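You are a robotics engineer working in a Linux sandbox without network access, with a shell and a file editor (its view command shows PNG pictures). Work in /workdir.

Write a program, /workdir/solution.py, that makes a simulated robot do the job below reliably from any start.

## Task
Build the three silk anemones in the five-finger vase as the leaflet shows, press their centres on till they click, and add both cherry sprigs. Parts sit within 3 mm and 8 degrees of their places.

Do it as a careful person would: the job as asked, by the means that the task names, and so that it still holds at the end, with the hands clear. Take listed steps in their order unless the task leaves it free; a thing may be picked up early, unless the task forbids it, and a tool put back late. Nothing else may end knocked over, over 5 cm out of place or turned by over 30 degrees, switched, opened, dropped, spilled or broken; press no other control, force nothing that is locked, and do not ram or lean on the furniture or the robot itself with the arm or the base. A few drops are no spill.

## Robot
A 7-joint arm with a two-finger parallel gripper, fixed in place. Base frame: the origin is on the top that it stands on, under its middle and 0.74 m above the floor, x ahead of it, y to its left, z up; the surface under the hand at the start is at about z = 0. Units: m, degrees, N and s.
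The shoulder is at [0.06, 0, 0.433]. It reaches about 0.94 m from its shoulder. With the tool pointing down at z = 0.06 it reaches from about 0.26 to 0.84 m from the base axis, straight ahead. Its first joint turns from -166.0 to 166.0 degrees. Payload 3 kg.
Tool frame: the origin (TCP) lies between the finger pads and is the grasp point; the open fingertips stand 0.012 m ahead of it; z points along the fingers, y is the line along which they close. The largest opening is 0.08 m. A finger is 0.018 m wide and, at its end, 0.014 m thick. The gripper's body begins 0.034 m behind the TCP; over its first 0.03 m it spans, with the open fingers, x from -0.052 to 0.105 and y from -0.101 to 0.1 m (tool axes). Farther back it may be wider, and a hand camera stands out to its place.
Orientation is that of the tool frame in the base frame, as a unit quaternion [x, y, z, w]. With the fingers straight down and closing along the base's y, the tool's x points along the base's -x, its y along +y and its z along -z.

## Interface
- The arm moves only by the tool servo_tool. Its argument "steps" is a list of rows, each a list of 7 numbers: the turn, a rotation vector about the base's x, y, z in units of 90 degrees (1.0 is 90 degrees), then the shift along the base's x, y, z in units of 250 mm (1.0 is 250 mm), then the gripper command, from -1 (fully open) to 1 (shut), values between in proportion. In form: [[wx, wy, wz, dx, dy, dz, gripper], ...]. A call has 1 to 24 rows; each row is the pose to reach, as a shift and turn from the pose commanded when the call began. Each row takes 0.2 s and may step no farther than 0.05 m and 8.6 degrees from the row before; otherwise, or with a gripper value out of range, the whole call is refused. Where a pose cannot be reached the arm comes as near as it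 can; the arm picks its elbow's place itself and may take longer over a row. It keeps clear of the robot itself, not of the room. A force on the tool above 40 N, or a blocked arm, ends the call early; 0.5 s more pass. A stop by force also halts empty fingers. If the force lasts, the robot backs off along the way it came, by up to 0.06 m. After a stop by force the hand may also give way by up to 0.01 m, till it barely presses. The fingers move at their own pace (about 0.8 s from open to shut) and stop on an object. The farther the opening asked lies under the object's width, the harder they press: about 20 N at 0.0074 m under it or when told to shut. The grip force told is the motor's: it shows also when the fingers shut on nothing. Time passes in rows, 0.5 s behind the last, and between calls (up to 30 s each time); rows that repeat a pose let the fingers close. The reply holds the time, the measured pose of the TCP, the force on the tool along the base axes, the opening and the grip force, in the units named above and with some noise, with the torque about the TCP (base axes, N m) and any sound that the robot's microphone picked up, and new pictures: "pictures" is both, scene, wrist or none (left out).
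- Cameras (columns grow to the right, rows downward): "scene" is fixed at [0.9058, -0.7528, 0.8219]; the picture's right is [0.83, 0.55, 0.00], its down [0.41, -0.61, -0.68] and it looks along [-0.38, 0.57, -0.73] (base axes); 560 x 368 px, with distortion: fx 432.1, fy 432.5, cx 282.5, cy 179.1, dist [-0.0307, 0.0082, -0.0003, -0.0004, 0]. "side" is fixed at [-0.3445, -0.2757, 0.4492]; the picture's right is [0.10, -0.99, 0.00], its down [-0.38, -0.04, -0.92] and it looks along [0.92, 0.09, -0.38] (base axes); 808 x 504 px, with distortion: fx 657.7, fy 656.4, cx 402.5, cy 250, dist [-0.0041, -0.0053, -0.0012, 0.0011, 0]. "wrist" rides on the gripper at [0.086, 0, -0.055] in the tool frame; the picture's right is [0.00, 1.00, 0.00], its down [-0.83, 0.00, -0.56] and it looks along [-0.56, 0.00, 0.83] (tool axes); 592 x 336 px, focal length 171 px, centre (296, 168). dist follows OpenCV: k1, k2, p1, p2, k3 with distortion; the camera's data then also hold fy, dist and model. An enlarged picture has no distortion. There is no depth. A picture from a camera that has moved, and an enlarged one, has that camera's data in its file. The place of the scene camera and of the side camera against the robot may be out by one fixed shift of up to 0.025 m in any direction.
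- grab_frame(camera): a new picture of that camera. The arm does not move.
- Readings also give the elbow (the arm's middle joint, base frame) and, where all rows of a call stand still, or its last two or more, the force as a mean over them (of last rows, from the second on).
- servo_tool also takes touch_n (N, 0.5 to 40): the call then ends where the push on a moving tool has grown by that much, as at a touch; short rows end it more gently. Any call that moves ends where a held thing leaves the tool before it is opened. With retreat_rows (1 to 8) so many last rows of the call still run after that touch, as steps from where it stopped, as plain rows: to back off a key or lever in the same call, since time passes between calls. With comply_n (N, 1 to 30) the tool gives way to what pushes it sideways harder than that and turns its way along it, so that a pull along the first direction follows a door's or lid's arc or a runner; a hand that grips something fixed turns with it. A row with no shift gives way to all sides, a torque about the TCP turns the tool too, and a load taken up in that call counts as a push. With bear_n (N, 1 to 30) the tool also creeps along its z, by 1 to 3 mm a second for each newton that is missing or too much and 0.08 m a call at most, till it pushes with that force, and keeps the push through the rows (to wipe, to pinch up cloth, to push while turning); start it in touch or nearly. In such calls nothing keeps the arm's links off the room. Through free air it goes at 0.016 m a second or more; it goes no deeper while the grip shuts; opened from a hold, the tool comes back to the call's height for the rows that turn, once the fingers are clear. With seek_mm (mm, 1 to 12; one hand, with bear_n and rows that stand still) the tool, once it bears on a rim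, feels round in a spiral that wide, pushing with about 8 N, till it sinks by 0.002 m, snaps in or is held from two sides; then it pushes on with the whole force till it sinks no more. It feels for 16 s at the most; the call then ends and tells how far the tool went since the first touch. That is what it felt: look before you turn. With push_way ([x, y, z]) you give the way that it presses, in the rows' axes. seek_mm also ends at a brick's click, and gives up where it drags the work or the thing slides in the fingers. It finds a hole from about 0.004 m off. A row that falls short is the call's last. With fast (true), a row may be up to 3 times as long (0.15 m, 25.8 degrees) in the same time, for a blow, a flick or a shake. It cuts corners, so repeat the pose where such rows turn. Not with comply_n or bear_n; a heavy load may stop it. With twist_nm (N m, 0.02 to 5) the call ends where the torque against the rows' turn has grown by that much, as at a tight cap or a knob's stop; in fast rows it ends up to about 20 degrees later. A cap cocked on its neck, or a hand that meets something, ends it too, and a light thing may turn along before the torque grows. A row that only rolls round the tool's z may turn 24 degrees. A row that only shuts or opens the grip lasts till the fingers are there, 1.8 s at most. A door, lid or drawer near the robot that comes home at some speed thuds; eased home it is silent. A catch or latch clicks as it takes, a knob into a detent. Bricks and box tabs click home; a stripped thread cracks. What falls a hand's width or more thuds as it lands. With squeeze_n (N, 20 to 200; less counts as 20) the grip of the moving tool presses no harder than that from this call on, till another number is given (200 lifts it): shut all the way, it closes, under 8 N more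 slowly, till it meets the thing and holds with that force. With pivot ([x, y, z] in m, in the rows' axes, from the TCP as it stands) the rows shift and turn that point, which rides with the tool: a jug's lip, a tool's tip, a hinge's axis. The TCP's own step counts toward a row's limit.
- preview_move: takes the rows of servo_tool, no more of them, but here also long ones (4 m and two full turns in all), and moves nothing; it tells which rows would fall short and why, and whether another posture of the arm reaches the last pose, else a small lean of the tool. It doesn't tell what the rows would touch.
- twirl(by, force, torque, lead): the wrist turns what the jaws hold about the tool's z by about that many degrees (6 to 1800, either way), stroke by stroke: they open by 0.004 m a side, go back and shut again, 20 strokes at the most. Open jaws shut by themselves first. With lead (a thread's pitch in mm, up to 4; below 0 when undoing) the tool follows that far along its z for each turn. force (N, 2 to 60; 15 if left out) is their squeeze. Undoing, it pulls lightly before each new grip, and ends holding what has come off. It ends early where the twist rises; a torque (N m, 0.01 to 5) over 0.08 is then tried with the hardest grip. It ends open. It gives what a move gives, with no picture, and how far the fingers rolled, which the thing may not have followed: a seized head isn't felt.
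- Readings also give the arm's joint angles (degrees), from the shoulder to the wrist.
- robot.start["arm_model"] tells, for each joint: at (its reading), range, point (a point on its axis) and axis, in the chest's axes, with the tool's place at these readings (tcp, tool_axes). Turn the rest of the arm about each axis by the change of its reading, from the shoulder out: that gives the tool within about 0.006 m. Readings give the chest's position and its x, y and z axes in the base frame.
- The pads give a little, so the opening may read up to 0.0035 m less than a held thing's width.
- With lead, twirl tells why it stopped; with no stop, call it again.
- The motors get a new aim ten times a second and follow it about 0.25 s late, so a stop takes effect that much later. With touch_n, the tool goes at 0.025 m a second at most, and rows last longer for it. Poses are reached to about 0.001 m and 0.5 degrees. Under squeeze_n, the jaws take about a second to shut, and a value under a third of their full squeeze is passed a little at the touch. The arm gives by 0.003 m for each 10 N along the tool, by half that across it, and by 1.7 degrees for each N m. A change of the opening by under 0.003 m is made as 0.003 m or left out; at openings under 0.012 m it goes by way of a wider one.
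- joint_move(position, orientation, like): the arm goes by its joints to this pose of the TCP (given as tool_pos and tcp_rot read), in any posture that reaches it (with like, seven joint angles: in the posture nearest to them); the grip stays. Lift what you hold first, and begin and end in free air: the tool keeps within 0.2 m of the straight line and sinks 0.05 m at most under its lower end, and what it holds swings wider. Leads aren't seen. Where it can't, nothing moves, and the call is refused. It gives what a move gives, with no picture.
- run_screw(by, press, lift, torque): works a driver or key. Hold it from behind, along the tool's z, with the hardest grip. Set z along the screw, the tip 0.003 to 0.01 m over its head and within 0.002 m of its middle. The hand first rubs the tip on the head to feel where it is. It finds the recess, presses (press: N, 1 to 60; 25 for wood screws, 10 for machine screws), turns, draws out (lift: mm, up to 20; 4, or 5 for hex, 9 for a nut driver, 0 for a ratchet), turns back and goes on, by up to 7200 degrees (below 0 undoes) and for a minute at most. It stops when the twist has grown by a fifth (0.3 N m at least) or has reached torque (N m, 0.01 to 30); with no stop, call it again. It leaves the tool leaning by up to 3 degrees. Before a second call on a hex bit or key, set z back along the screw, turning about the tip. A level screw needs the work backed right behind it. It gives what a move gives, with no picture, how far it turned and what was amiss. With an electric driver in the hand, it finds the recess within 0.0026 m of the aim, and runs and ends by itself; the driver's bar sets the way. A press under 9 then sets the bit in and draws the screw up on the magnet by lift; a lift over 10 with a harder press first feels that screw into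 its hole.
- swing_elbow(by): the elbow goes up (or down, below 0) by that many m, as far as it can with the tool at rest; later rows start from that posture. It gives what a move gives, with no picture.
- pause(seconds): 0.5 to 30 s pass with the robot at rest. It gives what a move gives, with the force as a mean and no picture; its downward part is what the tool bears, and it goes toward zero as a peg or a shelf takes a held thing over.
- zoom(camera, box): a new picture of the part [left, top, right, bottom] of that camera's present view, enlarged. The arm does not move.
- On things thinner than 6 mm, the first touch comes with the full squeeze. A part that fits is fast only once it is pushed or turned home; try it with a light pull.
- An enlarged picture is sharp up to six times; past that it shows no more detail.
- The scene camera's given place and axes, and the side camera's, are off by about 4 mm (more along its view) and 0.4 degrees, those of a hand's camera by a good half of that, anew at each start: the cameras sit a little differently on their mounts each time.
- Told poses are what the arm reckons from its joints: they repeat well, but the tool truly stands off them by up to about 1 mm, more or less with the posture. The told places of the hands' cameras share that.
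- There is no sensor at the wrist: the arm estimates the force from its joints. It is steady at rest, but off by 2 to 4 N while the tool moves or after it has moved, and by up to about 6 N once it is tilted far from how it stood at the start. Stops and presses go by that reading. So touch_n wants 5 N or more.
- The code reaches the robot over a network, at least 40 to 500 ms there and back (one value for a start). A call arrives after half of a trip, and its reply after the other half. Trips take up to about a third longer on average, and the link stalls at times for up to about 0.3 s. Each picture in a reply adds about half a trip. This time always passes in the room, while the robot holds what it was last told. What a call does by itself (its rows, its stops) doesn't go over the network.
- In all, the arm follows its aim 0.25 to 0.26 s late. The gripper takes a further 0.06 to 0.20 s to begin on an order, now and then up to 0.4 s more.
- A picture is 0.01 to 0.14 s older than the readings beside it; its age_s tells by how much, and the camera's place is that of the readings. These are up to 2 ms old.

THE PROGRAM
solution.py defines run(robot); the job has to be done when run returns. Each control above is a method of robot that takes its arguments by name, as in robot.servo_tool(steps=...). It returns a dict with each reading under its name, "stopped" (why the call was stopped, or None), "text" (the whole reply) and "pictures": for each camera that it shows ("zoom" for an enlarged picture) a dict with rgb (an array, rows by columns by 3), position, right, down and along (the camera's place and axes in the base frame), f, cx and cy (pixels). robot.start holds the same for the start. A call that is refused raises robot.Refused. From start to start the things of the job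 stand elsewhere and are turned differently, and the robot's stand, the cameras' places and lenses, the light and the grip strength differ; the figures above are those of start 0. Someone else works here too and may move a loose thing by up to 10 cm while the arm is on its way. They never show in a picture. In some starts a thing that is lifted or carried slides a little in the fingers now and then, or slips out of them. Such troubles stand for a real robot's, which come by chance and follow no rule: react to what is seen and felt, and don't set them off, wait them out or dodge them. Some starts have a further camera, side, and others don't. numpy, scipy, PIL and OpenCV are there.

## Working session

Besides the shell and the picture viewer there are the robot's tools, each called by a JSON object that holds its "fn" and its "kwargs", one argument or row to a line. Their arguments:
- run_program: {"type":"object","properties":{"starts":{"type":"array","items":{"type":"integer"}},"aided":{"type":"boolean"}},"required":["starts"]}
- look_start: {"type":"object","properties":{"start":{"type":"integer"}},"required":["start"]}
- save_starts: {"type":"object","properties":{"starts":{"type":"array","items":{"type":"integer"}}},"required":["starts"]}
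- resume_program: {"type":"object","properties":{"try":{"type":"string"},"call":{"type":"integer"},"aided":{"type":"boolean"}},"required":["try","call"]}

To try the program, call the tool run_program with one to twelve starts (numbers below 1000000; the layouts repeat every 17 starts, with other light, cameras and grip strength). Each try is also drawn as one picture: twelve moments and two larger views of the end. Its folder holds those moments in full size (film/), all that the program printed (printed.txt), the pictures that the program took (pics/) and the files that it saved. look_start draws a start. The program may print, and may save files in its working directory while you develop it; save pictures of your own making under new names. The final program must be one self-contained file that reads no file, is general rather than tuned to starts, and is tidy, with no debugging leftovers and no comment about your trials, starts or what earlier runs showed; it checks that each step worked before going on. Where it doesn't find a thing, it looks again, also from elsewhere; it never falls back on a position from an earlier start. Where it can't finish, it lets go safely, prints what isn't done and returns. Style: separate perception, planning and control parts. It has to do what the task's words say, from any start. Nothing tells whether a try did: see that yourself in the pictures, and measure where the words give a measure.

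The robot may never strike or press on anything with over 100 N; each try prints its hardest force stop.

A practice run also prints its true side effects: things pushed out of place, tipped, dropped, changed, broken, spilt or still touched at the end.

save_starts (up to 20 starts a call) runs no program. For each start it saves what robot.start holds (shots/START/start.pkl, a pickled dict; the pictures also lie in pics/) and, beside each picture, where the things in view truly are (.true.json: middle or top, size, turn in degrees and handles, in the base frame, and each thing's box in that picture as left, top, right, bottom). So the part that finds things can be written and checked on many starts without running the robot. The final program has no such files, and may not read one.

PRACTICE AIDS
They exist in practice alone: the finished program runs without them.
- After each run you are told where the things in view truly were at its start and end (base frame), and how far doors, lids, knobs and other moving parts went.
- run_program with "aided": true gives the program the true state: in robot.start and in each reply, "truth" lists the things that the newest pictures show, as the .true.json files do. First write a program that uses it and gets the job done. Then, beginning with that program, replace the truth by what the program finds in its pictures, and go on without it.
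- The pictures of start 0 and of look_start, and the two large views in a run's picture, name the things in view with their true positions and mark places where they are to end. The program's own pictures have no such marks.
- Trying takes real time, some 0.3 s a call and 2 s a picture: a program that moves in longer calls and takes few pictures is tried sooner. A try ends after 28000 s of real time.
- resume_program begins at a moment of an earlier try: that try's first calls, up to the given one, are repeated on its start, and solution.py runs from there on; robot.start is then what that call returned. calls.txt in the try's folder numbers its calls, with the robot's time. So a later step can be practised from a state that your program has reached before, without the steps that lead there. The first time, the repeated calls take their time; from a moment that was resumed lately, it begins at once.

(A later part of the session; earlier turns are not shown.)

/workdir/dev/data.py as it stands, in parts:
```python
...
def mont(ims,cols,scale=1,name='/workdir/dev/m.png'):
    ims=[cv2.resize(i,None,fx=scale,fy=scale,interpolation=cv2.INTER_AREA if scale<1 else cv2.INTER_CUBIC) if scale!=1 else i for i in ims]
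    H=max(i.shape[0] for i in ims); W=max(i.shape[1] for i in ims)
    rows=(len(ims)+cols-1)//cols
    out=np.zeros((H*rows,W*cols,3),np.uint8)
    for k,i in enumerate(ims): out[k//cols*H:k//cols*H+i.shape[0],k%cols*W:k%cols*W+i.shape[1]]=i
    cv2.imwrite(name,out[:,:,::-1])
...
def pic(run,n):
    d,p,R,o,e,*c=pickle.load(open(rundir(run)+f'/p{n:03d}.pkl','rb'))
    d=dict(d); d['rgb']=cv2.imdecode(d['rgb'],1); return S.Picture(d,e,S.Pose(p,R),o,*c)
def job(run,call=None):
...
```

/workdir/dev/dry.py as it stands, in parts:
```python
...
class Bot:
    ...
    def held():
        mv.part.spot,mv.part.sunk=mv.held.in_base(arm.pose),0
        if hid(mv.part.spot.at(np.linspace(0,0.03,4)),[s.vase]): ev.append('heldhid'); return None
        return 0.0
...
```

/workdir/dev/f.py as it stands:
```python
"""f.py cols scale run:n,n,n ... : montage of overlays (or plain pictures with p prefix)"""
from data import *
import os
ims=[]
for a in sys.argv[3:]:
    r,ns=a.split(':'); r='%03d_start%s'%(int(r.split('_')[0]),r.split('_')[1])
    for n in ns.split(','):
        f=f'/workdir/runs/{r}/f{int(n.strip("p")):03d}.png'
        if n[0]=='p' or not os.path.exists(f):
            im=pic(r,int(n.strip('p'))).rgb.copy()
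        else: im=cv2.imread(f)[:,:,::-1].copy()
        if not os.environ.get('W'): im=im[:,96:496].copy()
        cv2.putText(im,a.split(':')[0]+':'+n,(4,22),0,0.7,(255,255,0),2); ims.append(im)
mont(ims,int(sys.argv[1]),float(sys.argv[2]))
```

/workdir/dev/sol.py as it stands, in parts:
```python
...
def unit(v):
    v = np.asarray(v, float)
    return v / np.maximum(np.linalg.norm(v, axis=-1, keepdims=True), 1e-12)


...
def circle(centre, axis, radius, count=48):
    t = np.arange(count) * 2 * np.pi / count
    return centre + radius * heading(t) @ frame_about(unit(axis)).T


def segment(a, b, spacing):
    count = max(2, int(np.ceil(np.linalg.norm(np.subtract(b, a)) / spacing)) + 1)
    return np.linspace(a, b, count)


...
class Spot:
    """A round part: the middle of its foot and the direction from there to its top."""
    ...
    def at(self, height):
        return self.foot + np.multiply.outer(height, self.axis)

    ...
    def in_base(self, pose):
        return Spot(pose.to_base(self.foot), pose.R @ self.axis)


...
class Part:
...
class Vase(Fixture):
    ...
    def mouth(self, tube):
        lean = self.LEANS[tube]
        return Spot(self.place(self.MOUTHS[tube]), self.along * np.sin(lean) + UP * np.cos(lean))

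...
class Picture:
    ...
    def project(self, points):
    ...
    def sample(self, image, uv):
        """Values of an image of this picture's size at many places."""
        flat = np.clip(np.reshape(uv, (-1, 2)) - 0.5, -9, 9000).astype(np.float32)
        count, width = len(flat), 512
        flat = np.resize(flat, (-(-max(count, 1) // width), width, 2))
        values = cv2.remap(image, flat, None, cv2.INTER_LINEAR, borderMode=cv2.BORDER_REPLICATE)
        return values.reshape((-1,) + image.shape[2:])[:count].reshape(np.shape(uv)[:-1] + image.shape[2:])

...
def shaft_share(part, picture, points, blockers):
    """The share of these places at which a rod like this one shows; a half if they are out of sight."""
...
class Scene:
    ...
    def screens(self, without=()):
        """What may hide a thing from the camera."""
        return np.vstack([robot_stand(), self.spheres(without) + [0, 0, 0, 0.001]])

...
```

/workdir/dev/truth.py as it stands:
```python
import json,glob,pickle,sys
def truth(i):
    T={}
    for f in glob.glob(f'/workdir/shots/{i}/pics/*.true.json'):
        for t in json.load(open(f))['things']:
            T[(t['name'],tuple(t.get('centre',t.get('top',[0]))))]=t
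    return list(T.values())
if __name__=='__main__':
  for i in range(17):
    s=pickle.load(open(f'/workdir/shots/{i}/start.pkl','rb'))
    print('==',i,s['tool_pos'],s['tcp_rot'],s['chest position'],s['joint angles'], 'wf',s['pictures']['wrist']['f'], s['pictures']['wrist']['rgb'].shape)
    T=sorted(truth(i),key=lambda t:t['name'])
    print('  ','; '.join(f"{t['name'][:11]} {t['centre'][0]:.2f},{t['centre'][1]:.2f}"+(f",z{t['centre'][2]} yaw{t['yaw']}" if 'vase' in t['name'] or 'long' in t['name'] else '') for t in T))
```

{"fn": "run_program", "kwargs": {
  "starts": [245,246,247,248,249,250,251,252,253,254,255,256],
  "aided": true
}}

```text
start 245: the program ran to its end; ended at 958 s after 775 calls; force stops 0; side effects: none; picture: runs/091_start245/film.png
truly, at the start (base frame, m): five-finger vase middle [0.379, -0.204, 0.04], turned 11.0 degrees; short flower stem middle [0.028, -0.207, 0.065], turned 5.0 degrees; calyx middle [0.217, -0.377, 0.005], turned 62.0 degrees; large petal ring middle [0.55, -0.301, 0.009], turned 158.0 degrees; small petal ring middle [0.43, -0.317, 0.008], turned -92.0 degrees; long flower stem middle [0.159, -0.195, 0.083], turned 5.0 degrees; calyx middle [0.532, -0.215, 0.005], turned 90.0 degrees; large petal ring middle [0.819, -0.333, 0.009], turned 98.0 degrees; small petal ring middle [0.709, -0.339, 0.008], turned -122.0 degrees; short flower stem middle [0.071, -0.203, 0.065], turned 5.0 degrees; calyx middle [0.228, -0.303, 0.005], turned -101.0 degrees; large petal ring middle [0.456, -0.09, 0.009], turned -132.0 degrees; small petal ring middle [0.673, -0.132, 0.008], turned 64.0 degrees; cherry blossom sprig middle [0.203, -0.191, 0.063], turned 5.0 degrees; cherry blossom sprig middle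 [0.115, -0.199, 0.063], turned 5.0 degrees; flower centre middle [0.234, -0.064, 0.01], turned 138.0 degrees
truly, at the end (base frame, m): five-finger vase middle [0.379, -0.204, 0.04], turned 11.0 degrees; short flower stem middle [0.288, -0.222, 0.106], turned 101.0 degrees; calyx middle [0.481, -0.185, 0.142], turned 93.0 degrees; large petal ring middle [0.273, -0.224, 0.155], turned 157.0 degrees; small petal ring middle [0.272, -0.225, 0.158], turned -45.0 degrees; long flower stem middle [0.379, -0.204, 0.126], turned 16.0 degrees; calyx middle [0.276, -0.224, 0.142], turned 51.0 degrees; large petal ring middle [0.379, -0.204, 0.196], turned -72.0 degrees; small petal ring middle [0.379, -0.204, 0.199], turned -133.0 degrees; short flower stem middle [0.47, -0.187, 0.106], turned 106.0 degrees; calyx middle [0.379, -0.204, 0.182], turned -89.0 degrees; large petal ring middle [0.485, -0.184, 0.155], turned -135.0 degrees; small petal ring middle [0.486, -0.184, 0.158], turned 63.0 degrees; cherry blossom sprig middle [0.424, -0.195, 0.105], turned 131.0 degrees; cherry blossom sprig middle [0.333, -0.213, 0.105], turned -51.0 degrees; flower centre middle [0.379, -0.204, 0.206], turned 108.0 degrees
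Done: three anemones and two sprigs stand in the vase.

start 246: the program ran to its end; ended at 906 s after 614 calls; force stops 0; side effects: none; picture: runs/091_start246/film.png
truly, at the start (base frame, m): five-finger vase middle [0.46, -0.08, 0.04], turned 13.0 degrees; short flower stem middle [0.186, 0.076, 0.065], turned -10.0 degrees; calyx middle [0.308, -0.212, 0.005], turned -22.0 degrees; large petal ring middle [0.696, -0.239, 0.009], turned -39.0 degrees; small petal ring middle [0.648, -0.141, 0.008], turned -94.0 degrees; long flower stem middle [0.316, 0.053, 0.083], turned -10.0 degrees; calyx middle [0.102, -0.146, 0.005], turned -22.0 degrees; large petal ring middle [0.644, -0.022, 0.009], turned 116.0 degrees; small petal ring middle [0.59, -0.227, 0.008], turned -52.0 degrees; short flower stem middle [0.23, 0.068, 0.065], turned -10.0 degrees; calyx middle [0.185, -0.189, 0.005], turned 167.0 degrees; large petal ring middle [0.456, -0.24, 0.009], turned 122.0 degrees; small petal ring middle [0.794, -0.255, 0.008], turned -44.0 degrees; cherry blossom sprig middle [0.359, 0.045, 0.063], turned -10.0 degrees; cherry blossom sprig middle [0.273, 0.061, 0.063], turned -10.0 degrees; flower centre middle [0.375, -0.174, 0.01], turned -166.0 degrees
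truly, at the end (base frame, m): five-finger vase middle [0.46, -0.08, 0.04], turned 13.0 degrees; short flower stem middle [0.55, -0.059, 0.106], turned -41.0 degrees; calyx middle [0.359, -0.105, 0.142], turned 16.0 degrees; large petal ring middle [0.356, -0.106, 0.155], turned -41.0 degrees; small petal ring middle [0.355, -0.106, 0.158], turned -93.0 degrees; long flower stem middle [0.46, -0.081, 0.126], turned -51.0 degrees; calyx middle [0.46, -0.08, 0.182], turned 38.0 degrees; large petal ring middle [0.461, -0.08, 0.196], turned 55.0 degrees; small petal ring middle [0.46, -0.08, 0.199], turned -30.0 degrees; short flower stem middle [0.37, -0.102, 0.106], turned -39.0 degrees; calyx middle [0.561, -0.056, 0.142], turned -142.0 degrees; large petal ring middle [0.565, -0.055, 0.155], turned 120.0 degrees; small petal ring middle [0.566, -0.055, 0.158], turned -16.0 degrees; cherry blossom sprig middle [0.415, -0.091, 0.105], turned 133.0 degrees; cherry blossom sprig middle [0.505, -0.07, 0.106], turned 30.0 degrees; flower centre middle [0.567, -0.055, 0.165], turned -115.0 degrees
Done: three anemones and two sprigs stand in the vase.

start 247: the program ran to its end; ended at 913 s after 628 calls; force stops 0; side effects: none; picture: runs/091_start247/film.png
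truly, at the start (base frame, m): five-finger vase middle [0.439, -0.241, 0.04], turned -9.0 degrees; short flower stem middle [0.092, -0.161, 0.065], turned -1.0 degrees; calyx middle [0.285, -0.36, 0.005], turned 35.0 degrees; large petal ring middle [0.672, -0.285, 0.009], turned 131.0 degrees; small petal ring middle [0.796, -0.104, 0.008], turned 151.0 degrees; long flower stem middle [0.224, -0.163, 0.083], turned -1.0 degrees; calyx middle [0.284, -0.303, 0.005], turned 5.0 degrees; large petal ring middle [0.79, -0.262, 0.009], turned -111.0 degrees; small petal ring middle [0.576, -0.402, 0.008], turned -72.0 degrees; short flower stem middle [0.136, -0.161, 0.065], turned -1.0 degrees; calyx middle [0.339, -0.116, 0.005], turned 26.0 degrees; large petal ring middle [0.393, -0.367, 0.009], turned -87.0 degrees; small petal ring middle [0.423, -0.075, 0.008], turned -43.0 degrees; cherry blossom sprig middle [0.268, -0.164, 0.063], turned -1.0 degrees; cherry blossom sprig middle [0.18, -0.162, 0.063], turned -1.0 degrees; flower centre middle [0.233, -0.03, 0.01], turned -40.0 degrees
truly, at the end (base frame, m): five-finger vase middle [0.439, -0.241, 0.04], turned -9.0 degrees; short flower stem middle [0.53, -0.256, 0.106], turned 60.0 degrees; calyx middle [0.336, -0.225, 0.142], turned 96.0 degrees; large petal ring middle [0.545, -0.258, 0.155], turned 90.0 degrees; small petal ring middle [0.546, -0.258, 0.158], turned -174.0 degrees; long flower stem middle [0.439, -0.241, 0.126], turned -2.0 degrees; calyx middle [0.541, -0.257, 0.142], turned 36.0 degrees; large petal ring middle [0.439, -0.242, 0.196], turned -131.0 degrees; small petal ring middle [0.438, -0.241, 0.199], turned -72.0 degrees; short flower stem middle [0.347, -0.226, 0.106],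 turned -24.0 degrees; calyx middle [0.439, -0.241, 0.182], turned -3.0 degrees; large petal ring middle [0.333, -0.224, 0.156], turned -48.0 degrees; small petal ring middle [0.332, -0.224, 0.158], turned 157.0 degrees; cherry blossom sprig middle [0.393, -0.234, 0.105], turned 23.0 degrees; cherry blossom sprig middle [0.484, -0.248, 0.105], turned 24.0 degrees; flower centre middle [0.439, -0.241, 0.206], turned -40.0 degrees
Done: three anemones and two sprigs stand in the vase.

start 248: the program ran to its end; ended at 898 s after 695 calls; force stops 0; side effects: none; picture: runs/091_start248/film.png
truly, at the start (base frame, m): five-finger vase middle [0.484, -0.325, 0.04], turned -4.0 degrees; short flower stem middle [0.076, -0.246, 0.065], turned 12.0 degrees; calyx middle [0.338, -0.371, 0.005], turned -2.0 degrees; large petal ring middle [0.658, -0.273, 0.009], turned -142.0 degrees; small petal ring middle [0.677, -0.129, 0.008], turned -82.0 degrees; long flower stem middle [0.205, -0.219, 0.083], turned 12.0 degrees; calyx middle [0.036, -0.309, 0.005], turned 66.0 degrees; large petal ring middle [0.782, -0.306, 0.009], turned 91.0 degrees; small petal ring middle [0.872, -0.162, 0.008], turned 174.0 degrees; short flower stem middle [0.119, -0.237, 0.065], turned 12.0 degrees; calyx middle [0.239, -0.344, 0.005], turned 27.0 degrees; large petal ring middle [0.539, -0.142, 0.009], turned 56.0 degrees; small petal ring middle [0.695, -0.375, 0.008], turned 29.0 degrees; cherry blossom sprig middle [0.248, -0.21, 0.063], turned 12.0 degrees; cherry blossom sprig middle [0.162, -0.228, 0.063], turned 12.0 degrees; flower centre middle [0.444, -0.248, 0.01], turned -46.0 degrees
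truly, at the end (base frame, m): five-finger vase middle [0.484, -0.325, 0.04], turned -4.0 degrees; short flower stem middle [0.577, -0.332, 0.106], turned 74.0 degrees; calyx middle [0.484, -0.325, 0.182], turned 57.0 degrees; large petal ring middle [0.591, -0.333, 0.156], turned 177.0 degrees; small petal ring middle [0.592, -0.333, 0.158], turned -82.0 degrees; long flower stem middle [0.484, -0.325, 0.126], turned 14.0 degrees; calyx middle [0.381, -0.317, 0.142], turned 114.0 degrees; large petal ring middle [0.485, -0.325, 0.196], turned 84.0 degrees; small petal ring middle [0.485, -0.325, 0.199], turned -77.0 degrees; short flower stem middle [0.392, -0.318, 0.106], turned 90.0 degrees; calyx middle [0.588, -0.333, 0.142], turned 57.0 degrees; large petal ring middle [0.377, -0.317, 0.155], turned 56.0 degrees; small petal ring middle [0.376, -0.317, 0.158], turned 29.0 degrees; cherry blossom sprig middle [0.53, -0.329, 0.105], turned 21.0 degrees; cherry blossom sprig middle [0.438, -0.322, 0.105], turned -32.0 degrees; flower centre middle [0.484, -0.325, 0.206], turned -26.0 degrees
Done: three anemones and two sprigs stand in the vase.

start 249: the program ran to its end; ended at 829 s after 645 calls; force stops 0; side effects: none; picture: runs/091_start249/film.png
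truly, at the start (base frame, m): five-finger vase middle [0.374, -0.292, 0.04], turned 168.0 degrees; short flower stem middle [0.153, -0.191, 0.065], turned 0.0 degrees; calyx middle [0.095, -0.279, 0.005], turned -75.0 degrees; large petal ring middle [0.753, -0.262, 0.009], turned 31.0 degrees; small petal ring middle [0.776, -0.405, 0.008], turned -158.0 degrees; long flower stem middle [0.285, -0.192, 0.083], turned 0.0 degrees; calyx middle [0.205, -0.257, 0.005], turned -62.0 degrees; large petal ring middle [0.641, -0.284, 0.009], turned 137.0 degrees; small petal ring middle [0.514, -0.404, 0.008], turned 149.0 degrees; short flower stem middle [0.197, -0.192, 0.065], turned 0.0 degrees; calyx middle [0.169, -0.386, 0.005], turned -54.0 degrees; large petal ring middle [0.52, -0.098, 0.009], turned 62.0 degrees; small petal ring middle [0.624, -0.191, 0.008], turned -138.0 degrees; cherry blossom sprig middle [0.329, -0.192, 0.063], turned 0.0 degrees; cherry blossom sprig middle [0.241, -0.192, 0.063], turned 0.0 degrees; flower centre middle [0.149, -0.269, 0.01], turned 140.0 degrees
truly, at the end (base frame, m): five-finger vase middle [0.374, -0.292, 0.04], turned 168.0 degrees; short flower stem middle [0.284, -0.273, 0.106], turned 0.0 degrees; calyx middle [0.273, -0.271, 0.142], turned -113.0 degrees; large petal ring middle [0.479, -0.315, 0.155], turned 21.0 degrees; small petal ring middle [0.48, -0.315, 0.158], turned -146.0 degrees; long flower stem middle [0.374, -0.292, 0.126], turned -31.0 degrees; calyx middle [0.374, -0.292, 0.182], turned 25.0 degrees; large petal ring middle [0.373, -0.292, 0.196], turned 48.0 degrees; small petal ring middle [0.374, -0.292, 0.199], turned 120.0 degrees; short flower stem middle [0.464, -0.312, 0.106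], turned -35.0 degrees; calyx middle [0.475, -0.314, 0.142], turned -36.0 degrees; large petal ring middle [0.269, -0.27, 0.156], turned -130.0 degrees; small petal ring middle [0.268, -0.27, 0.158], turned 33.0 degrees; cherry blossom sprig middle [0.419, -0.302, 0.106], turned 24.0 degrees; cherry blossom sprig middle [0.329, -0.283, 0.105], turned 48.0 degrees; flower centre middle [0.267, -0.269, 0.165], turned -152.0 degrees
Done: three anemones and two sprigs stand in the vase.

start 250: the program ran to its end; ended at 1006 s after 685 calls; force stops 0; side effects: none; picture: runs/091_start250/film.png
truly, at the start (base frame, m): five-finger vase middle [0.394, -0.004, 0.04], turned -79.0 degrees; short flower stem middle [0.066, -0.169, 0.065], turned -6.0 degrees; calyx middle [0.233, -0.265, 0.005], turned 31.0 degrees; large petal ring middle [0.76, -0.308, 0.009], turned -168.0 degrees; small petal ring middle [0.532, -0.364, 0.008], turned -27.0 degrees; long flower stem middle [0.197, -0.183, 0.083], turned -6.0 degrees; calyx middle [0.3, -0.049, 0.005], turned 120.0 degrees; large petal ring middle [0.605, -0.223, 0.009], turned -90.0 degrees; small petal ring middle [0.859, -0.165, 0.008], turned 72.0 degrees; short flower stem middle [0.11, -0.174, 0.065], turned -6.0 degrees; calyx middle [0.428, -0.216, 0.005], turned 77.0 degrees; large petal ring middle [0.702, -0.198, 0.009], turned 120.0 degrees; small petal ring middle [0.607, -0.298, 0.008], turned -11.0 degrees; cherry blossom sprig middle [0.241, -0.187, 0.063], turned -6.0 degrees; cherry blossom sprig middle [0.153, -0.178, 0.063], turned -6.0 degrees; flower centre middle [0.343, -0.338, 0.01], turned -145.0 degrees
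truly, at the end (base frame, m): five-finger vase middle [0.393, -0.004, 0.04], turned -79.0 degrees; short flower stem middle [0.411, -0.095, 0.106], turned 101.0 degrees; calyx middle [0.413, -0.107, 0.142], turned 38.0 degrees; large petal ring middle [0.414, -0.111, 0.155], turned 176.0 degrees; small petal ring middle [0.414, -0.111, 0.158], turned -27.0 degrees; long flower stem middle [0.393, -0.004, 0.126], turned 83.0 degrees; calyx middle [0.393, -0.004, 0.182], turned 91.0 degrees; large petal ring middle [0.394, -0.005, 0.196], turned -110.0 degrees; small petal ring middle [0.394, -0.005, 0.199], turned -66.0 degrees; short flower stem middle [0.376, 0.087, 0.106], turned 11.0 degrees; calyx middle [0.374, 0.098, 0.142], turned 109.0 degrees; large petal ring middle [0.373, 0.102, 0.155], turned -170.0 degrees; small petal ring middle [0.373, 0.102, 0.158], turned 76.0 degrees; cherry blossom sprig middle [0.402, -0.05, 0.105], turned -19.0 degrees; cherry blossom sprig middle [0.385, 0.041, 0.105], turned 132.0 degrees; flower centre middle [0.414, -0.113, 0.165], turned -147.0 degrees
Done: three anemones and two sprigs stand in the vase.

start 251: the program ran to its end; ended at 1227 s after 792 calls; force stops 0; side effects: none; picture: runs/091_start251/film.png
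truly, at the start (base frame, m): five-finger vase middle [0.36, -0.176, 0.04], turned 97.0 degrees; short flower stem middle [0.042, -0.283, 0.065], turned 14.0 degrees; calyx middle [0.361, -0.374, 0.005], turned -121.0 degrees; large petal ring middle [0.667, -0.127, 0.009], turned 27.0 degrees; small petal ring middle [0.502, -0.379, 0.008], turned 118.0 degrees; long flower stem middle [0.17, -0.252, 0.083], turned 14.0 degrees; calyx middle [0.174, -0.364, 0.005], turned 1.0 degrees; large petal ring middle [0.663, -0.351, 0.009], turned 67.0 degrees; small petal ring middle [0.863, -0.17, 0.008], turned -2.0 degrees; short flower stem middle [0.084, -0.273, 0.065], turned 14.0 degrees; calyx middle [0.11, -0.426, 0.005], turned -16.0 degrees; large petal ring middle [0.554, -0.275, 0.009], turned 66.0 degrees; small petal ring middle [0.77, -0.321, 0.008], turned -69.0 degrees; cherry blossom sprig middle [0.213, -0.241, 0.063], turned 14.0 degrees; cherry blossom sprig middle [0.127, -0.262, 0.063], turned 14.0 degrees; flower centre middle [0.192, -0.076, 0.01], turned 106.0 degrees
truly, at the end (base frame, m): five-finger vase middle [0.393, -0.12, 0.04], turned 99.0 degrees; short flower stem middle [0.408, -0.211, 0.106], turned 146.0 degrees; calyx middle [0.377, -0.017, 0.142], turned -50.0 degrees; large petal ring middle [0.41, -0.225, 0.156], turned -5.0 degrees; small petal ring middle [0.41, -0.226, 0.158], turned 117.0 degrees; long flower stem middle [0.393, -0.119, 0.126], turned 117.0 degrees; calyx middle [0.393, -0.12, 0.182], turned 48.0 degrees; large petal ring middle [0.393, -0.119, 0.196], turned 77.0 degrees; small petal ring middle [0.393, -0.119, 0.199], turned -171.0 degrees; short flower stem middle [0.379, -0.028, 0.106], turned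 84.0 degrees; calyx middle [0.409, -0.222, 0.142], turned 22.0 degrees; large petal ring middle [0.377, -0.014, 0.156], turned 95.0 degrees; small petal ring middle [0.376, -0.013, 0.158], turned 71.0 degrees; cherry blossom sprig middle [0.401, -0.165, 0.105], turned 38.0 degrees; cherry blossom sprig middle [0.387, -0.074, 0.105], turned 159.0 degrees; flower centre middle [0.393, -0.119, 0.206], turned 37.0 degrees
Done: three anemones and two sprigs stand in the vase.

start 252: the program ran to its end; ended at 1094 s after 680 calls; force stops 0; side effects: none; picture: runs/091_start252/film.png
truly, at the start (base frame, m): five-finger vase middle [0.393, -0.195, 0.04], turned -180.0 degrees; short flower stem middle [0.064, -0.153, 0.065], turned -6.0 degrees; calyx middle [-0.019, -0.188, 0.005], turned 17.0 degrees; large petal ring middle [0.403, -0.397, 0.009], turned -15.0 degrees; small petal ring middle [0.716, -0.273, 0.008], turned -37.0 degrees; long flower stem middle [0.195, -0.167, 0.083], turned -6.0 degrees; calyx middle [0.394, -0.096, 0.005], turned 112.0 degrees; large petal ring middle [0.831, -0.208, 0.009], turned 25.0 degrees; small petal ring middle [0.556, -0.246, 0.008], turned -12.0 degrees; short flower stem middle [0.108, -0.157, 0.065], turned -6.0 degrees; calyx middle [0.271, -0.408, 0.005], turned 153.0 degrees; large petal ring middle [0.559, -0.361, 0.009], turned 108.0 degrees; small petal ring middle [0.748, -0.403, 0.008], turned -32.0 degrees; cherry blossom sprig middle [0.239, -0.171, 0.063], turned -6.0 degrees; cherry blossom sprig middle [0.152, -0.162, 0.063], turned -6.0 degrees; flower centre middle [0.159, -0.294, 0.01], turned -109.0 degrees
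truly, at the end (base frame, m): five-finger vase middle [0.393, -0.195, 0.04], turned -180.0 degrees; short flower stem middle [0.301, -0.195, 0.106], turned 80.0 degrees; calyx middle [0.394, -0.195, 0.182], turned 96.0 degrees; large petal ring middle [0.286, -0.195, 0.156], turned 16.0 degrees; small petal ring middle [0.285, -0.195, 0.158], turned -109.0 degrees; long flower stem middle [0.393, -0.195, 0.126], turned 13.0 degrees; calyx middle [0.497, -0.195, 0.142], turned 112.0 degrees; large petal ring middle [0.394, -0.195, 0.196], turned -1.0 degrees; small petal ring middle [0.394, -0.195, 0.199], turned -52.0 degrees; short flower stem middle [0.485, -0.195, 0.106], turned -19.0 degrees; calyx middle [0.289, -0.195, 0.142], turned 164.0 degrees; large petal ring middle [0.5, -0.195, 0.156], turned 107.0 degrees; small petal ring middle [0.501, -0.195, 0.158], turned -2.0 degrees; cherry blossom sprig middle [0.439, -0.195, 0.105], turned 153.0 degrees; cherry blossom sprig middle [0.347, -0.195, 0.106], turned -38.0 degrees; flower centre middle [0.393, -0.195, 0.206], turned 62.0 degrees
Done: three anemones and two sprigs stand in the vase.

start 253: the program ran to its end; ended at 850 s after 649 calls; force stops 0; side effects: none; picture: runs/091_start253/film.png
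truly, at the start (base frame, m): five-finger vase middle [0.518, -0.197, 0.04], turned 92.0 degrees; short flower stem middle [0.202, -0.087, 0.065], turned -2.0 degrees; calyx middle [0.204, -0.268, 0.005], turned -54.0 degrees; large petal ring middle [0.804, -0.042, 0.009], turned 76.0 degrees; small petal ring middle [0.784, -0.194, 0.008], turned -163.0 degrees; long flower stem middle [0.334, -0.091, 0.083], turned -2.0 degrees; calyx middle [0.17, -0.323, 0.005], turned 99.0 degrees; large petal ring middle [0.701, -0.308, 0.009], turned -153.0 degrees; small petal ring middle [0.613, -0.296, 0.008], turned 94.0 degrees; short flower stem middle [0.246, -0.088, 0.065], turned -2.0 degrees; calyx middle [0.449, -0.021, 0.005], turned -33.0 degrees; large petal ring middle [0.64, -0.103, 0.009], turned -134.0 degrees; small petal ring middle [0.83, -0.128, 0.008], turned 2.0 degrees; cherry blossom sprig middle [0.378, -0.092, 0.063], turned -2.0 degrees; cherry blossom sprig middle [0.29, -0.089, 0.063], turned -2.0 degrees; flower centre middle [0.343, -0.23, 0.01], turned 26.0 degrees
truly, at the end (base frame, m): five-finger vase middle [0.518, -0.197, 0.04], turned 92.0 degrees; short flower stem middle [0.514, -0.105, 0.106], turned -12.0 degrees; calyx middle [0.522, -0.301, 0.142], turned -39.0 degrees; large petal ring middle [0.522, -0.305, 0.155], turned 38.0 degrees; small petal ring middle [0.522, -0.306, 0.158], turned 161.0 degrees; long flower stem middle [0.518, -0.197, 0.126], turned -28.0 degrees; calyx middle [0.514, -0.094, 0.142], turned -162.0 degrees; large petal ring middle [0.518, -0.197, 0.196], turned -151.0 degrees; small petal ring middle [0.518, -0.198, 0.199], turned 104.0 degrees; short flower stem middle [0.521, -0.29, 0.106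], turned 1.0 degrees; calyx middle [0.518, -0.198, 0.182], turned -111.0 degrees; large petal ring middle [0.513, -0.09, 0.156], turned -165.0 degrees; small petal ring middle [0.513, -0.089, 0.158], turned 53.0 degrees; cherry blossom sprig middle [0.519, -0.243, 0.105], turned -124.0 degrees; cherry blossom sprig middle [0.516, -0.151, 0.106], turned 100.0 degrees; flower centre middle [0.522, -0.308, 0.165], turned 16.0 degrees
Done: three anemones and two sprigs stand in the vase.

start 254: the program ran to its end; ended at 984 s after 636 calls; force stops 0; side effects: none; picture: runs/091_start254/film.png
truly, at the start (base frame, m): five-finger vase middle [0.485, 0.23, 0.04], turned -128.0 degrees; short flower stem middle [0.178, 0.106, 0.065], turned 41.0 degrees; calyx middle [0.291, 0.369, 0.005], turned 99.0 degrees; large petal ring middle [0.752, 0.411, 0.009], turned 48.0 degrees; small petal ring middle [0.684, 0.273, 0.008], turned -66.0 degrees; long flower stem middle [0.277, 0.193, 0.083], turned 41.0 degrees; calyx middle [0.314, 0.052, 0.005], turned -118.0 degrees; large petal ring middle [0.365, 0.296, 0.009], turned 8.0 degrees; small petal ring middle [0.612, 0.161, 0.008], turned 47.0 degrees; short flower stem middle [0.211, 0.135, 0.065], turned 41.0 degrees; calyx middle [0.308, -0.071, 0.005], turned 52.0 degrees; large petal ring middle [0.613, 0.506, 0.009], turned 91.0 degrees; small petal ring middle [0.58, 0.382, 0.008], turned -7.0 degrees; cherry blossom sprig middle [0.311, 0.222, 0.063], turned 41.0 degrees; cherry blossom sprig middle [0.244, 0.164, 0.063], turned 41.0 degrees; flower centre middle [0.475, 0.099, 0.01], turned -149.0 degrees
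truly, at the end (base frame, m): five-finger vase middle [0.485, 0.23, 0.04], turned -128.0 degrees; short flower stem middle [0.543, 0.303, 0.106], turned 21.0 degrees; calyx middle [0.421, 0.149, 0.142], turned 135.0 degrees; large petal ring middle [0.419, 0.145, 0.155], turned -59.0 degrees; small petal ring middle [0.418, 0.145, 0.158], turned -18.0 degrees; long flower stem middle [0.485, 0.23, 0.126], turned 0.0 degrees; calyx middle [0.55, 0.312, 0.142], turned -117.0 degrees; large petal ring middle [0.485, 0.231, 0.196], turned -73.0 degrees; small petal ring middle [0.486, 0.23, 0.199], turned 58.0 degrees; short flower stem middle [0.428, 0.157, 0.106], turned 45.0 degrees; calyx middle [0.486, 0.23, 0.182], turned 100.0 degrees; large petal ring middle [0.552, 0.315, 0.155], turned 51.0 degrees; small petal ring middle [0.553, 0.316, 0.158], turned -75.0 degrees; cherry blossom sprig middle [0.456, 0.194, 0.105], turned 50.0 degrees; cherry blossom sprig middle [0.514, 0.266, 0.106], turned 91.0 degrees; flower centre middle [0.485, 0.23, 0.206], turned -90.0 degrees
Done: three anemones and two sprigs stand in the vase.

start 255: the program ran to its end; ended at 958 s after 656 calls; force stops 0; side effects: none; picture: runs/091_start255/film.png
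truly, at the start (base frame, m): five-finger vase middle [0.414, -0.091, 0.04], turned 113.0 degrees; short flower stem middle [0.116, -0.239, 0.065], turned -5.0 degrees; calyx middle [0.28, -0.115, 0.005], turned -140.0 degrees; large petal ring middle [0.663, -0.184, 0.009], turned -86.0 degrees; small petal ring middle [0.807, -0.299, 0.008], turned -158.0 degrees; long flower stem middle [0.247, -0.25, 0.083], turned -5.0 degrees; calyx middle [0.473, -0.255, 0.005], turned -57.0 degrees; large petal ring middle [0.787, -0.162, 0.009], turned 142.0 degrees; small petal ring middle [0.585, -0.229, 0.008], turned 93.0 degrees; short flower stem middle [0.16, -0.243, 0.065], turned -5.0 degrees; calyx middle [0.35, -0.257, 0.005], turned 139.0 degrees; large petal ring middle [0.692, -0.359, 0.009], turned 139.0 degrees; small petal ring middle [0.496, -0.336, 0.008], turned 37.0 degrees; cherry blossom sprig middle [0.291, -0.254, 0.063], turned -5.0 degrees; cherry blossom sprig middle [0.203, -0.247, 0.063], turned -5.0 degrees; flower centre middle [0.53, -0.238, 0.01], turned 74.0 degrees
truly, at the end (base frame, m): five-finger vase middle [0.414, -0.091, 0.04], turned 113.0 degrees; short flower stem middle [0.378, -0.005, 0.106], turned 52.0 degrees; calyx middle [0.454, -0.186, 0.142], turned -102.0 degrees; large petal ring middle [0.456, -0.19, 0.155], turned -107.0 degrees; small petal ring middle [0.456, -0.19, 0.158], turned -166.0 degrees; long flower stem middle [0.414, -0.091, 0.126], turned -8.0 degrees; calyx middle [0.374, 0.006, 0.142], turned -53.0 degrees; large petal ring middle [0.415, -0.091, 0.196], turned 152.0 degrees; small petal ring middle [0.415, -0.091, 0.199], turned 91.0 degrees; short flower stem middle [0.45, -0.176, 0.106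], turned 15.0 degrees; calyx middle [0.414, -0.091, 0.182], turned 103.0 degrees; large petal ring middle [0.372, 0.009, 0.155], turned 151.0 degrees; small petal ring middle [0.372, 0.01, 0.158], turned 140.0 degrees; cherry blossom sprig middle [0.432, -0.133, 0.105], turned -97.0 degrees; cherry blossom sprig middle [0.396, -0.048, 0.105], turned 140.0 degrees; flower centre middle [0.414, -0.091, 0.206], turned 115.0 degrees
Done: three anemones and two sprigs stand in the vase.

start 256: the program ran to its end; ended at 828 s after 683 calls; force stops 0; side effects: none; picture: runs/091_start256/film.png
truly, at the start (base frame, m): five-finger vase middle [0.527, -0.178, 0.04], turned 122.0 degrees; short flower stem middle [0.84, -0.119, 0.065], turned 180.0 degrees; calyx middle [0.826, -0.023, 0.005], turned 94.0 degrees; large petal ring middle [0.206, -0.119, 0.009], turned 138.0 degrees; small petal ring middle [0.374, 0.048, 0.008], turned 127.0 degrees; long flower stem middle [0.708, -0.119, 0.083], turned 180.0 degrees; calyx middle [0.82, -0.178, 0.005], turned 41.0 degrees; large petal ring middle [0.197, 0.006, 0.009], turned -102.0 degrees; small petal ring middle [0.552, 0.063, 0.008], turned -147.0 degrees; short flower stem middle [0.796, -0.119, 0.065], turned 180.0 degrees; calyx middle [0.562, -0.024, 0.005], turned -31.0 degrees; large petal ring middle [0.327, -0.071, 0.009], turned -178.0 degrees; small petal ring middle [0.291, 0.007, 0.008], turned -23.0 degrees; cherry blossom sprig middle [0.664, -0.119, 0.063], turned 180.0 degrees; cherry blossom sprig middle [0.752, -0.119, 0.063], turned 180.0 degrees; flower centre middle [0.783, 0.047, 0.01], turned -27.0 degrees
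truly, at the end (base frame, m): five-finger vase middle [0.527, -0.178, 0.04], turned 122.0 degrees; short flower stem middle [0.478, -0.099, 0.106], turned -116.0 degrees; calyx middle [0.472, -0.09, 0.142], turned 125.0 degrees; large petal ring middle [0.584, -0.269, 0.156], turned -123.0 degrees; small petal ring middle [0.584, -0.269, 0.159], turned 87.0 degrees; long flower stem middle [0.527, -0.178, 0.126], turned 163.0 degrees; calyx middle [0.527, -0.178, 0.182], turned -40.0 degrees; large petal ring middle [0.527, -0.177, 0.196], turned -179.0 degrees; small petal ring middle [0.527, -0.178, 0.199], turned -173.0 degrees; short flower stem middle [0.576, -0.256, 0.106], turned 167.0 degrees; calyx middle [0.582, -0.266, 0.142], turned -51.0 degrees; large petal ring middle [0.47, -0.086, 0.155], turned 122.0 degrees; small petal ring middle [0.47, -0.085, 0.158], turned -110.0 degrees; cherry blossom sprig middle [0.552, -0.217, 0.105], turned -91.0 degrees; cherry blossom sprig middle [0.503, -0.138, 0.105], turned -88.0 degrees; flower centre middle [0.469, -0.084, 0.165], turned -48.0 degrees
Done: three anemones and two sprigs stand in the vase.
```

```bash
cd /workdir; python3 dev/rep.py 91 | grep -v '^  low' | cut -c1-520
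```

```text
091_start245  
  0 short stem green: [77] slid 5.1 w 4.9 held [72.57 0.85 80.87] [-0.67 -0. -0.74];
  4 short stem green: [123] slid 6.0 w 4.9 held [73.61 0.48 79.76] [-0.68 0. -0.74];
  0 centre dark: [479] elbow swung 0.072 0.032 [-89. -20. 46. 172. 68. 30. -35.] [-89. -7. 48. 170. 74. 18. -42.]; [481] elbow swung 0.09 0.04 [-89. -4. 48. 168. 75. 16. -44.] [-87. -20. 45. 172. 67. 30. -35.];
  1 sprig pink: [594] elbow swung 0.128 0.045 [-112. 12. 62. 160. 68. 28. 23.] [-115. -11. 66. 162. 73. 49. 26.];
  3 sprig pink: [624] slid 5.5 w 17.5 held [89.46 0.95 70.27] [-0.79 -0.01 -0.62]; [633] still_holds false; [634] insert false; [661] still_holds false; [662] insert false; [662] place VaseMoved the vase isn't where it was; [662] look_again !!; [768] sees_home false; [769] release Missing the sprig isn't where it should be;
091_start246  
  0 short stem green: [76] slid 6.3 w 4.9 held [73.43 -0.73 79.96] [-0.67 0. -0.74];
091_start247  
  4 short stem green: [115] slid 5.8 w 4.8 held [73.55 -0.39 80.48] [-0.68 0. -0.74];
  0 small ring red: [351] insert false;
  4 centre dark: [513] elbow swung 0.077 0.032 [-78. -12. 48. 168. 70. 15. -16.] [-77. 2. 48. 164. 78. 4. -27.]; [515] elbow swung 0.095 0.04 [-77. 5. 48. 162. 82. 1. -32.] [-76. -12. 47. 168. 69. 15. -16.];
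091_start248  
  0 short stem green: [92] slid 4.7 w 4.8 held [57.34 0.22 92.38] [-0.53 0. -0.85];
  4 short stem green: [132] slid 4.7 w 4.8 held [57.41 0.51 92.19] [-0.53 -0. -0.85];
  3 sprig pink: [662] insert false;
091_start249  
  0 short stem green: [81] slid 5.0 w 4.8 held [57.33 0.77 92.8 ] [-0.54 -0. -0.84];
  4 short stem green: [116] slid 4.8 w 5.1 held [57.68 0.99 92.88] [-0.53 -0. -0.85];
  4 centre dark: [535] elbow swung 0.089 0.04 [-84. 3. 42. 163. 86. 5. -38.] [-84. -13. 40. 170. 69. 17. -20.];
091_start250  
  4 short stem green: [119] slid 6.6 w 4.8 held [73.71 0.57 79.99] [-0.68 0. -0.73];
  0 large ring red: [246] pick Missing the red large ring isn't where it should be; [246] find red large ring [ 0.76 -0.31 0.01]; [254] FALLEN large ring (array([ 692.09, -271.55, 9. ]), array([0., 0., 1.]));
  0 centre dark: [511] posture off [ 50. 1. -73. 153. 22. 38. -12.] [-86. -1. 86. 0. -1. -0. 1.];
  3 sprig pink: [656] elbow swung 0.088 0.045 [-28. 13. -28. 168. 15. 31. -11.] [-26. -1. -36. 170. -4. 41. 1.];
091_start251  
  2 long stem green: [34] set_down centre; [51] find dark centre [ 0.49 -0.17 0.01]; [61] FALLEN centre None; [67] FALLEN centre None; [71] FALLEN centre (array([ 488.54, -168.8 , 10.15]), array([0., 0., 1.])); [93] measure_entry false; [99] measure_entry false; [99] place VaseMoved the vase isn't where it was; [99] look_again !!;
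091_start252  
  4 short stem green: [110] slid 6.3 w 4.7 held [73.5 -0.44 79.88] [-0.68 -0. -0.73];
  1 sprig pink: [605] slid 6.2 w 17.2 held [90.38 -0.2 68.91] [-0.79 -0. -0.61]; [620] elbow swung 0.112 0.045 [-117. 22. 56. 160. 81. 41. -172.] [-122. 2. 63. 163. 84. 57. -166; [622] sees_home false; [623] release Missing the sprig isn't where it should be;
091_start253  
  0 short stem green: [86] slid 5.3 w 4.8 held [58.51 -0.09 92.4 ] [-0.54 -0.01 -0.84];
  4 short stem green: [126] slid 6.0 w 4.8 held [73.54 -0.43 80.42] [-0.68 -0. -0.74];
  0 calyx green: [152] pick Missing the calyx isn't where it should be; [152] find green calyx [ 0.45 -0.02 0.01]; [162] FALLEN calyx (array([443.06, -75.37, 5. ]), array([0., 0., 1.]));
091_start254  
  0 centre dark: [465] still_holds false; [466] insert false;
091_start255  
091_start256  
  2 large ring white: [310] set_down white large ring; [340] find white large ring [ 0.51 -0.35 0.01]; [352] FALLEN large ring (array([ 508.94, -350.38, 9. ]), array([0., 0., 1.]));
```

```bash
cd /workdir; awk -v a=50 -v b=72 -F'[][]' '$2>=a && $2<=b' runs/091_start251/log.txt | awk '/fit_freely/{if($0~/\[[0-9]+, [0-9]+\]/ && c++%14==0)print; next}1' | cut -c1-200 | head -30; awk -v a=624 -v b=662 -F'[][]' '$2>=a && $2<=b' runs/091_start245/log.txt | grep -v fit_from | cut -c1-180 | head -30
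```

```text
[51] find !! dark centre [ 0.49 -0.17  0.01]
[55] examine [117.32 -14.01   0.  ]
[61]   fit fit_part<fit_freely [16, 17] sup 0.05 vis 1.14 [ 0.67 -7.72 -2.43] [ 2.23 -3.45  0.08] [0.05 0.04]
[61]   fit fit_part<fit_freely [16, 17] sup 0.05 vis 1.05 [-0.63 -7.97 -6.83] [-1.14  0.86  3.99] [0.04 0.05]
[61] FALLEN centre None
[61] examine [ 436.43 -153.71    0.  ]
[67]   fit fit_part<fit_freely [18, 19] sup 0.02 vis 1.07 [  6.53 -15.35 -21.86] [2.1  1.61 6.53] [0.02 0.03]
[67] FALLEN centre None
[67] examine [ 488.9  -167.26    0.  ]
[71]   fit fit_part<fit_freely [20, 21] sup 0.23 vis 1.05 [-0.55  0.95  0.94] [-4.47 -2.37 -2.11] [0.24 0.21]
[71]   fit fit_part<fit_freely [20, 21] sup 0.26 vis 1.06 [-0.44  1.9   1.92] [-0.35  1.72  0.61] [0.2  0.32]
[71] FALLEN centre (array([ 488.54, -168.8 ,   10.15]), array([0., 0., 1.]))
[71] find -> True
[71] pick long stem [ 168.73 -251.28    6.  ] pitch -20 cost 0.13 q [-68.  -5.   3. 166.  -8.  39.  -8.]
[624]   fit fit_part<fit_held_rod [128] sup 0.85 vis 0.80 [ 0.29  0.28 -0.17] [-0.8   1.97  0.  ]
[624] !! slid 5.5 w 17.5 held [89.46  0.95 70.27] [-0.79 -0.01 -0.62]
[626]   fit fit_part<fit_held_rod [129] sup 0.83 vis 1.20 [-0.25  0.26 -0.23] [ 0.16 -0.12  0.  ]
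[626] measure_held -> 0.5 w 17.5 held [89.06  1.02 70.24] [-0.78 -0.01 -0.62]
[627]   fit fit_mouth<measure_entry [130] sup 0.81 vis 0.88 [-0.84 -0.1   0.07] [0. 0. 0.]
[633] !! still_holds false
[634] !! insert false
[653]   fit fit_part<fit_held_rod [132] sup 0.96 vis 1.09 [-0.12  0.27 -0.16] [0.31 0.07 0.  ]
[653] measure_held -> 0.4 w 17.5 held [89.02  0.91 69.98] [-0.79 -0.   -0.62]
[654]   fit fit_mouth<measure_entry [133] sup 0.88 vis 0.83 [ 0.01 -0.7   0.06] [0. 0. 0.]
[661] !! still_holds false
[662] !! insert false
[662] !! place VaseMoved the vase isn't where it was
[662] look_again !!
```

```bash
cd /workdir/dev; python3 f.py 4 0.8 91_251:p14,p15,p16,p18 91_245:p129,p131,p134 91_254:p$(grep -B3 'still_holds false' ../runs/091_start254/log.txt | grep -o 'still_held \[[0-9]*' | tail -1 | tr -dc 0-9) >/dev/null; sed -n '/^def stray_places/,/^def shows_gone/p' src/22_survey.py
```

```text
def stray_places(kind, colour, pictures, table, known):
    """Where on the table the pictures show this colour outside the known spheres, the likeliest first."""
    grid = table.grid(0.002)
    points = grid.points(0.008)
    inland, total, views = table.room(points) > 0.01, np.zeros(points.shape[:2]), 0
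    for picture in pictures:
        uv = picture.project(points)
        seen = inland & picture.inside(uv) & (picture.sample(picture.mask_of(known, 0.002), uv) < 0.5)
        like = picture.sample(likeness(picture, colour), uv)
        seen[seen & (like > 0.2)] = ~picture.behind_hand(points[seen & (like > 0.2)], 0.004)
        total, views = total + like * seen, views + seen
    evidence = total / np.maximum(views, 1)
    labels, count = ndimage.label(ndimage.binary_dilation(evidence > 0.4, iterations=2))
    due = 0.0006 if kind is SPRIG else 2 * SHAFT_RADIUS * kind.height if kind in STEMS else 2.8 * kind.radius ** 2
    shares = ndimage.sum_labels(evidence, labels, range(1, count + 1)) * grid.cell ** 2 / due
    best = [i + 1 for i in np.argsort(np.abs(np.log(shares))) if 0.15 < shares[i] < 6]
    return [grid.place(np.argwhere(labels == label).mean(0)[::-1]) for label in best]
```

View /workdir/dev/m.png

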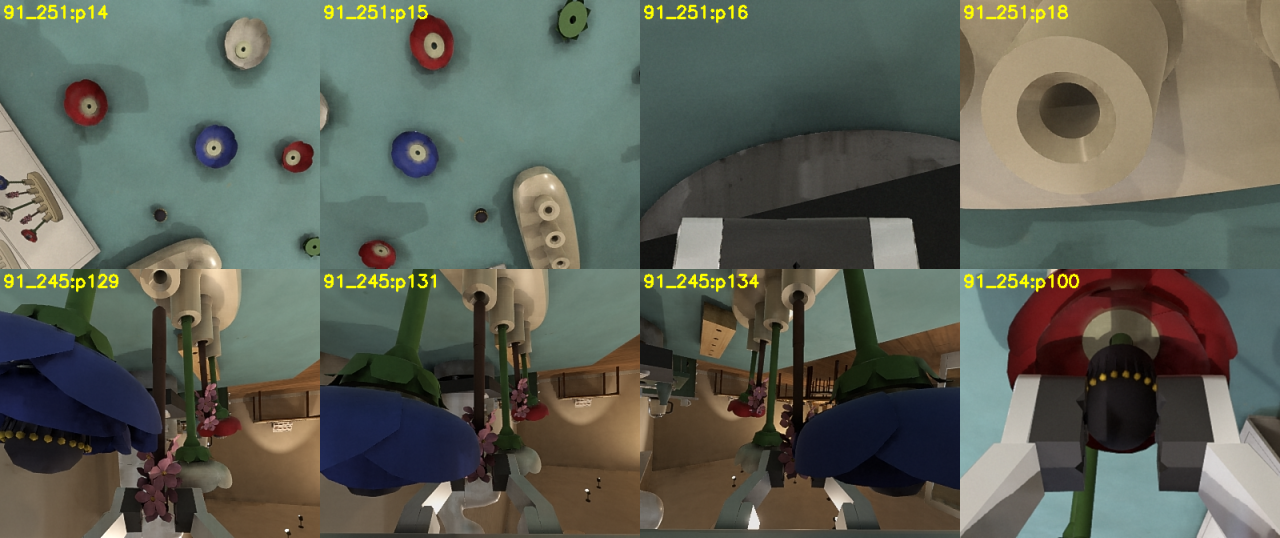

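```bash
cd /workdir/dev; ls ../runs/091_start245/state* | tail -2; cat > sh.py <<'E'
from data import *
run='091_start245'; j=job(run); s=j.scene; ims=[]
for n,foot,ax in ((131,[89.06,1.02,70.24],[-0.78,-0.01,-0.62]),(134,[89.02,0.91,69.98],[-0.79,0,-0.62])):
    p=pic(run,n); held=S.Spot(np.array(foot)/1e3,S.unit(np.array(ax))); sp=held.in_base(p.tool); m=s.vase.mouth(3)
    depth=(m.foot-sp.foot)@m.axis; part=S.Part(S.SPRIG,'pink',sp,max(depth,0)); bl=s.screens(s.stacks[3]+[s.vase])
    end,axis=sp.at(part.sunk),sp.axis; beyond=S.unit(np.cross(axis,np.cross(p.eye-end,axis))); im=cv2.resize(p.rgb,None,fx=3,fy=3,interpolation=cv2.INTER_CUBIC); out=[]
    for way,near,far in ((axis,0.002,0.012),(beyond,0.0075,0.011)):
        pts=S.segment(end+way*near,end+way*far,0.0007); out.append(S.shaft_share(part,p,pts,bl))
        for u,v in p.project(pts)*3: cv2.circle(im,(int(u),int(v)),1,(255,255,0),-1)
        side=S.unit(np.cross(axis,p.eye-pts[0]))*0.0065
        print([p.sample(p.tones,p.project(w))[:,2].mean().round(2) for w in (pts,pts-side,pts+side)])
    print(n,depth,out); u,v=p.project(end)*3; ims.append(cv2.getRectSubPix(im,(400,400),(float(u),float(v)+60)))
mont(ims,2)
E
python3 sh.py
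```

```text
../runs/091_start245/state0560.pkl
../runs/091_start245/state0596.pkl
[np.float32(3.71), np.float32(4.61), np.float32(4.73)]
[np.float32(3.63), np.float32(5.12), np.float32(4.66)]
131 -0.0030689518636906974 [np.float64(1.0), np.float64(0.7142857142857143)]
[np.float32(3.58), np.float32(4.97), np.float32(5.06)]
[np.float32(3.53), np.float32(4.99), np.float32(5.1)]
134 -0.003102441713839277 [np.float64(1.0), np.float64(0.5714285714285714)]
```

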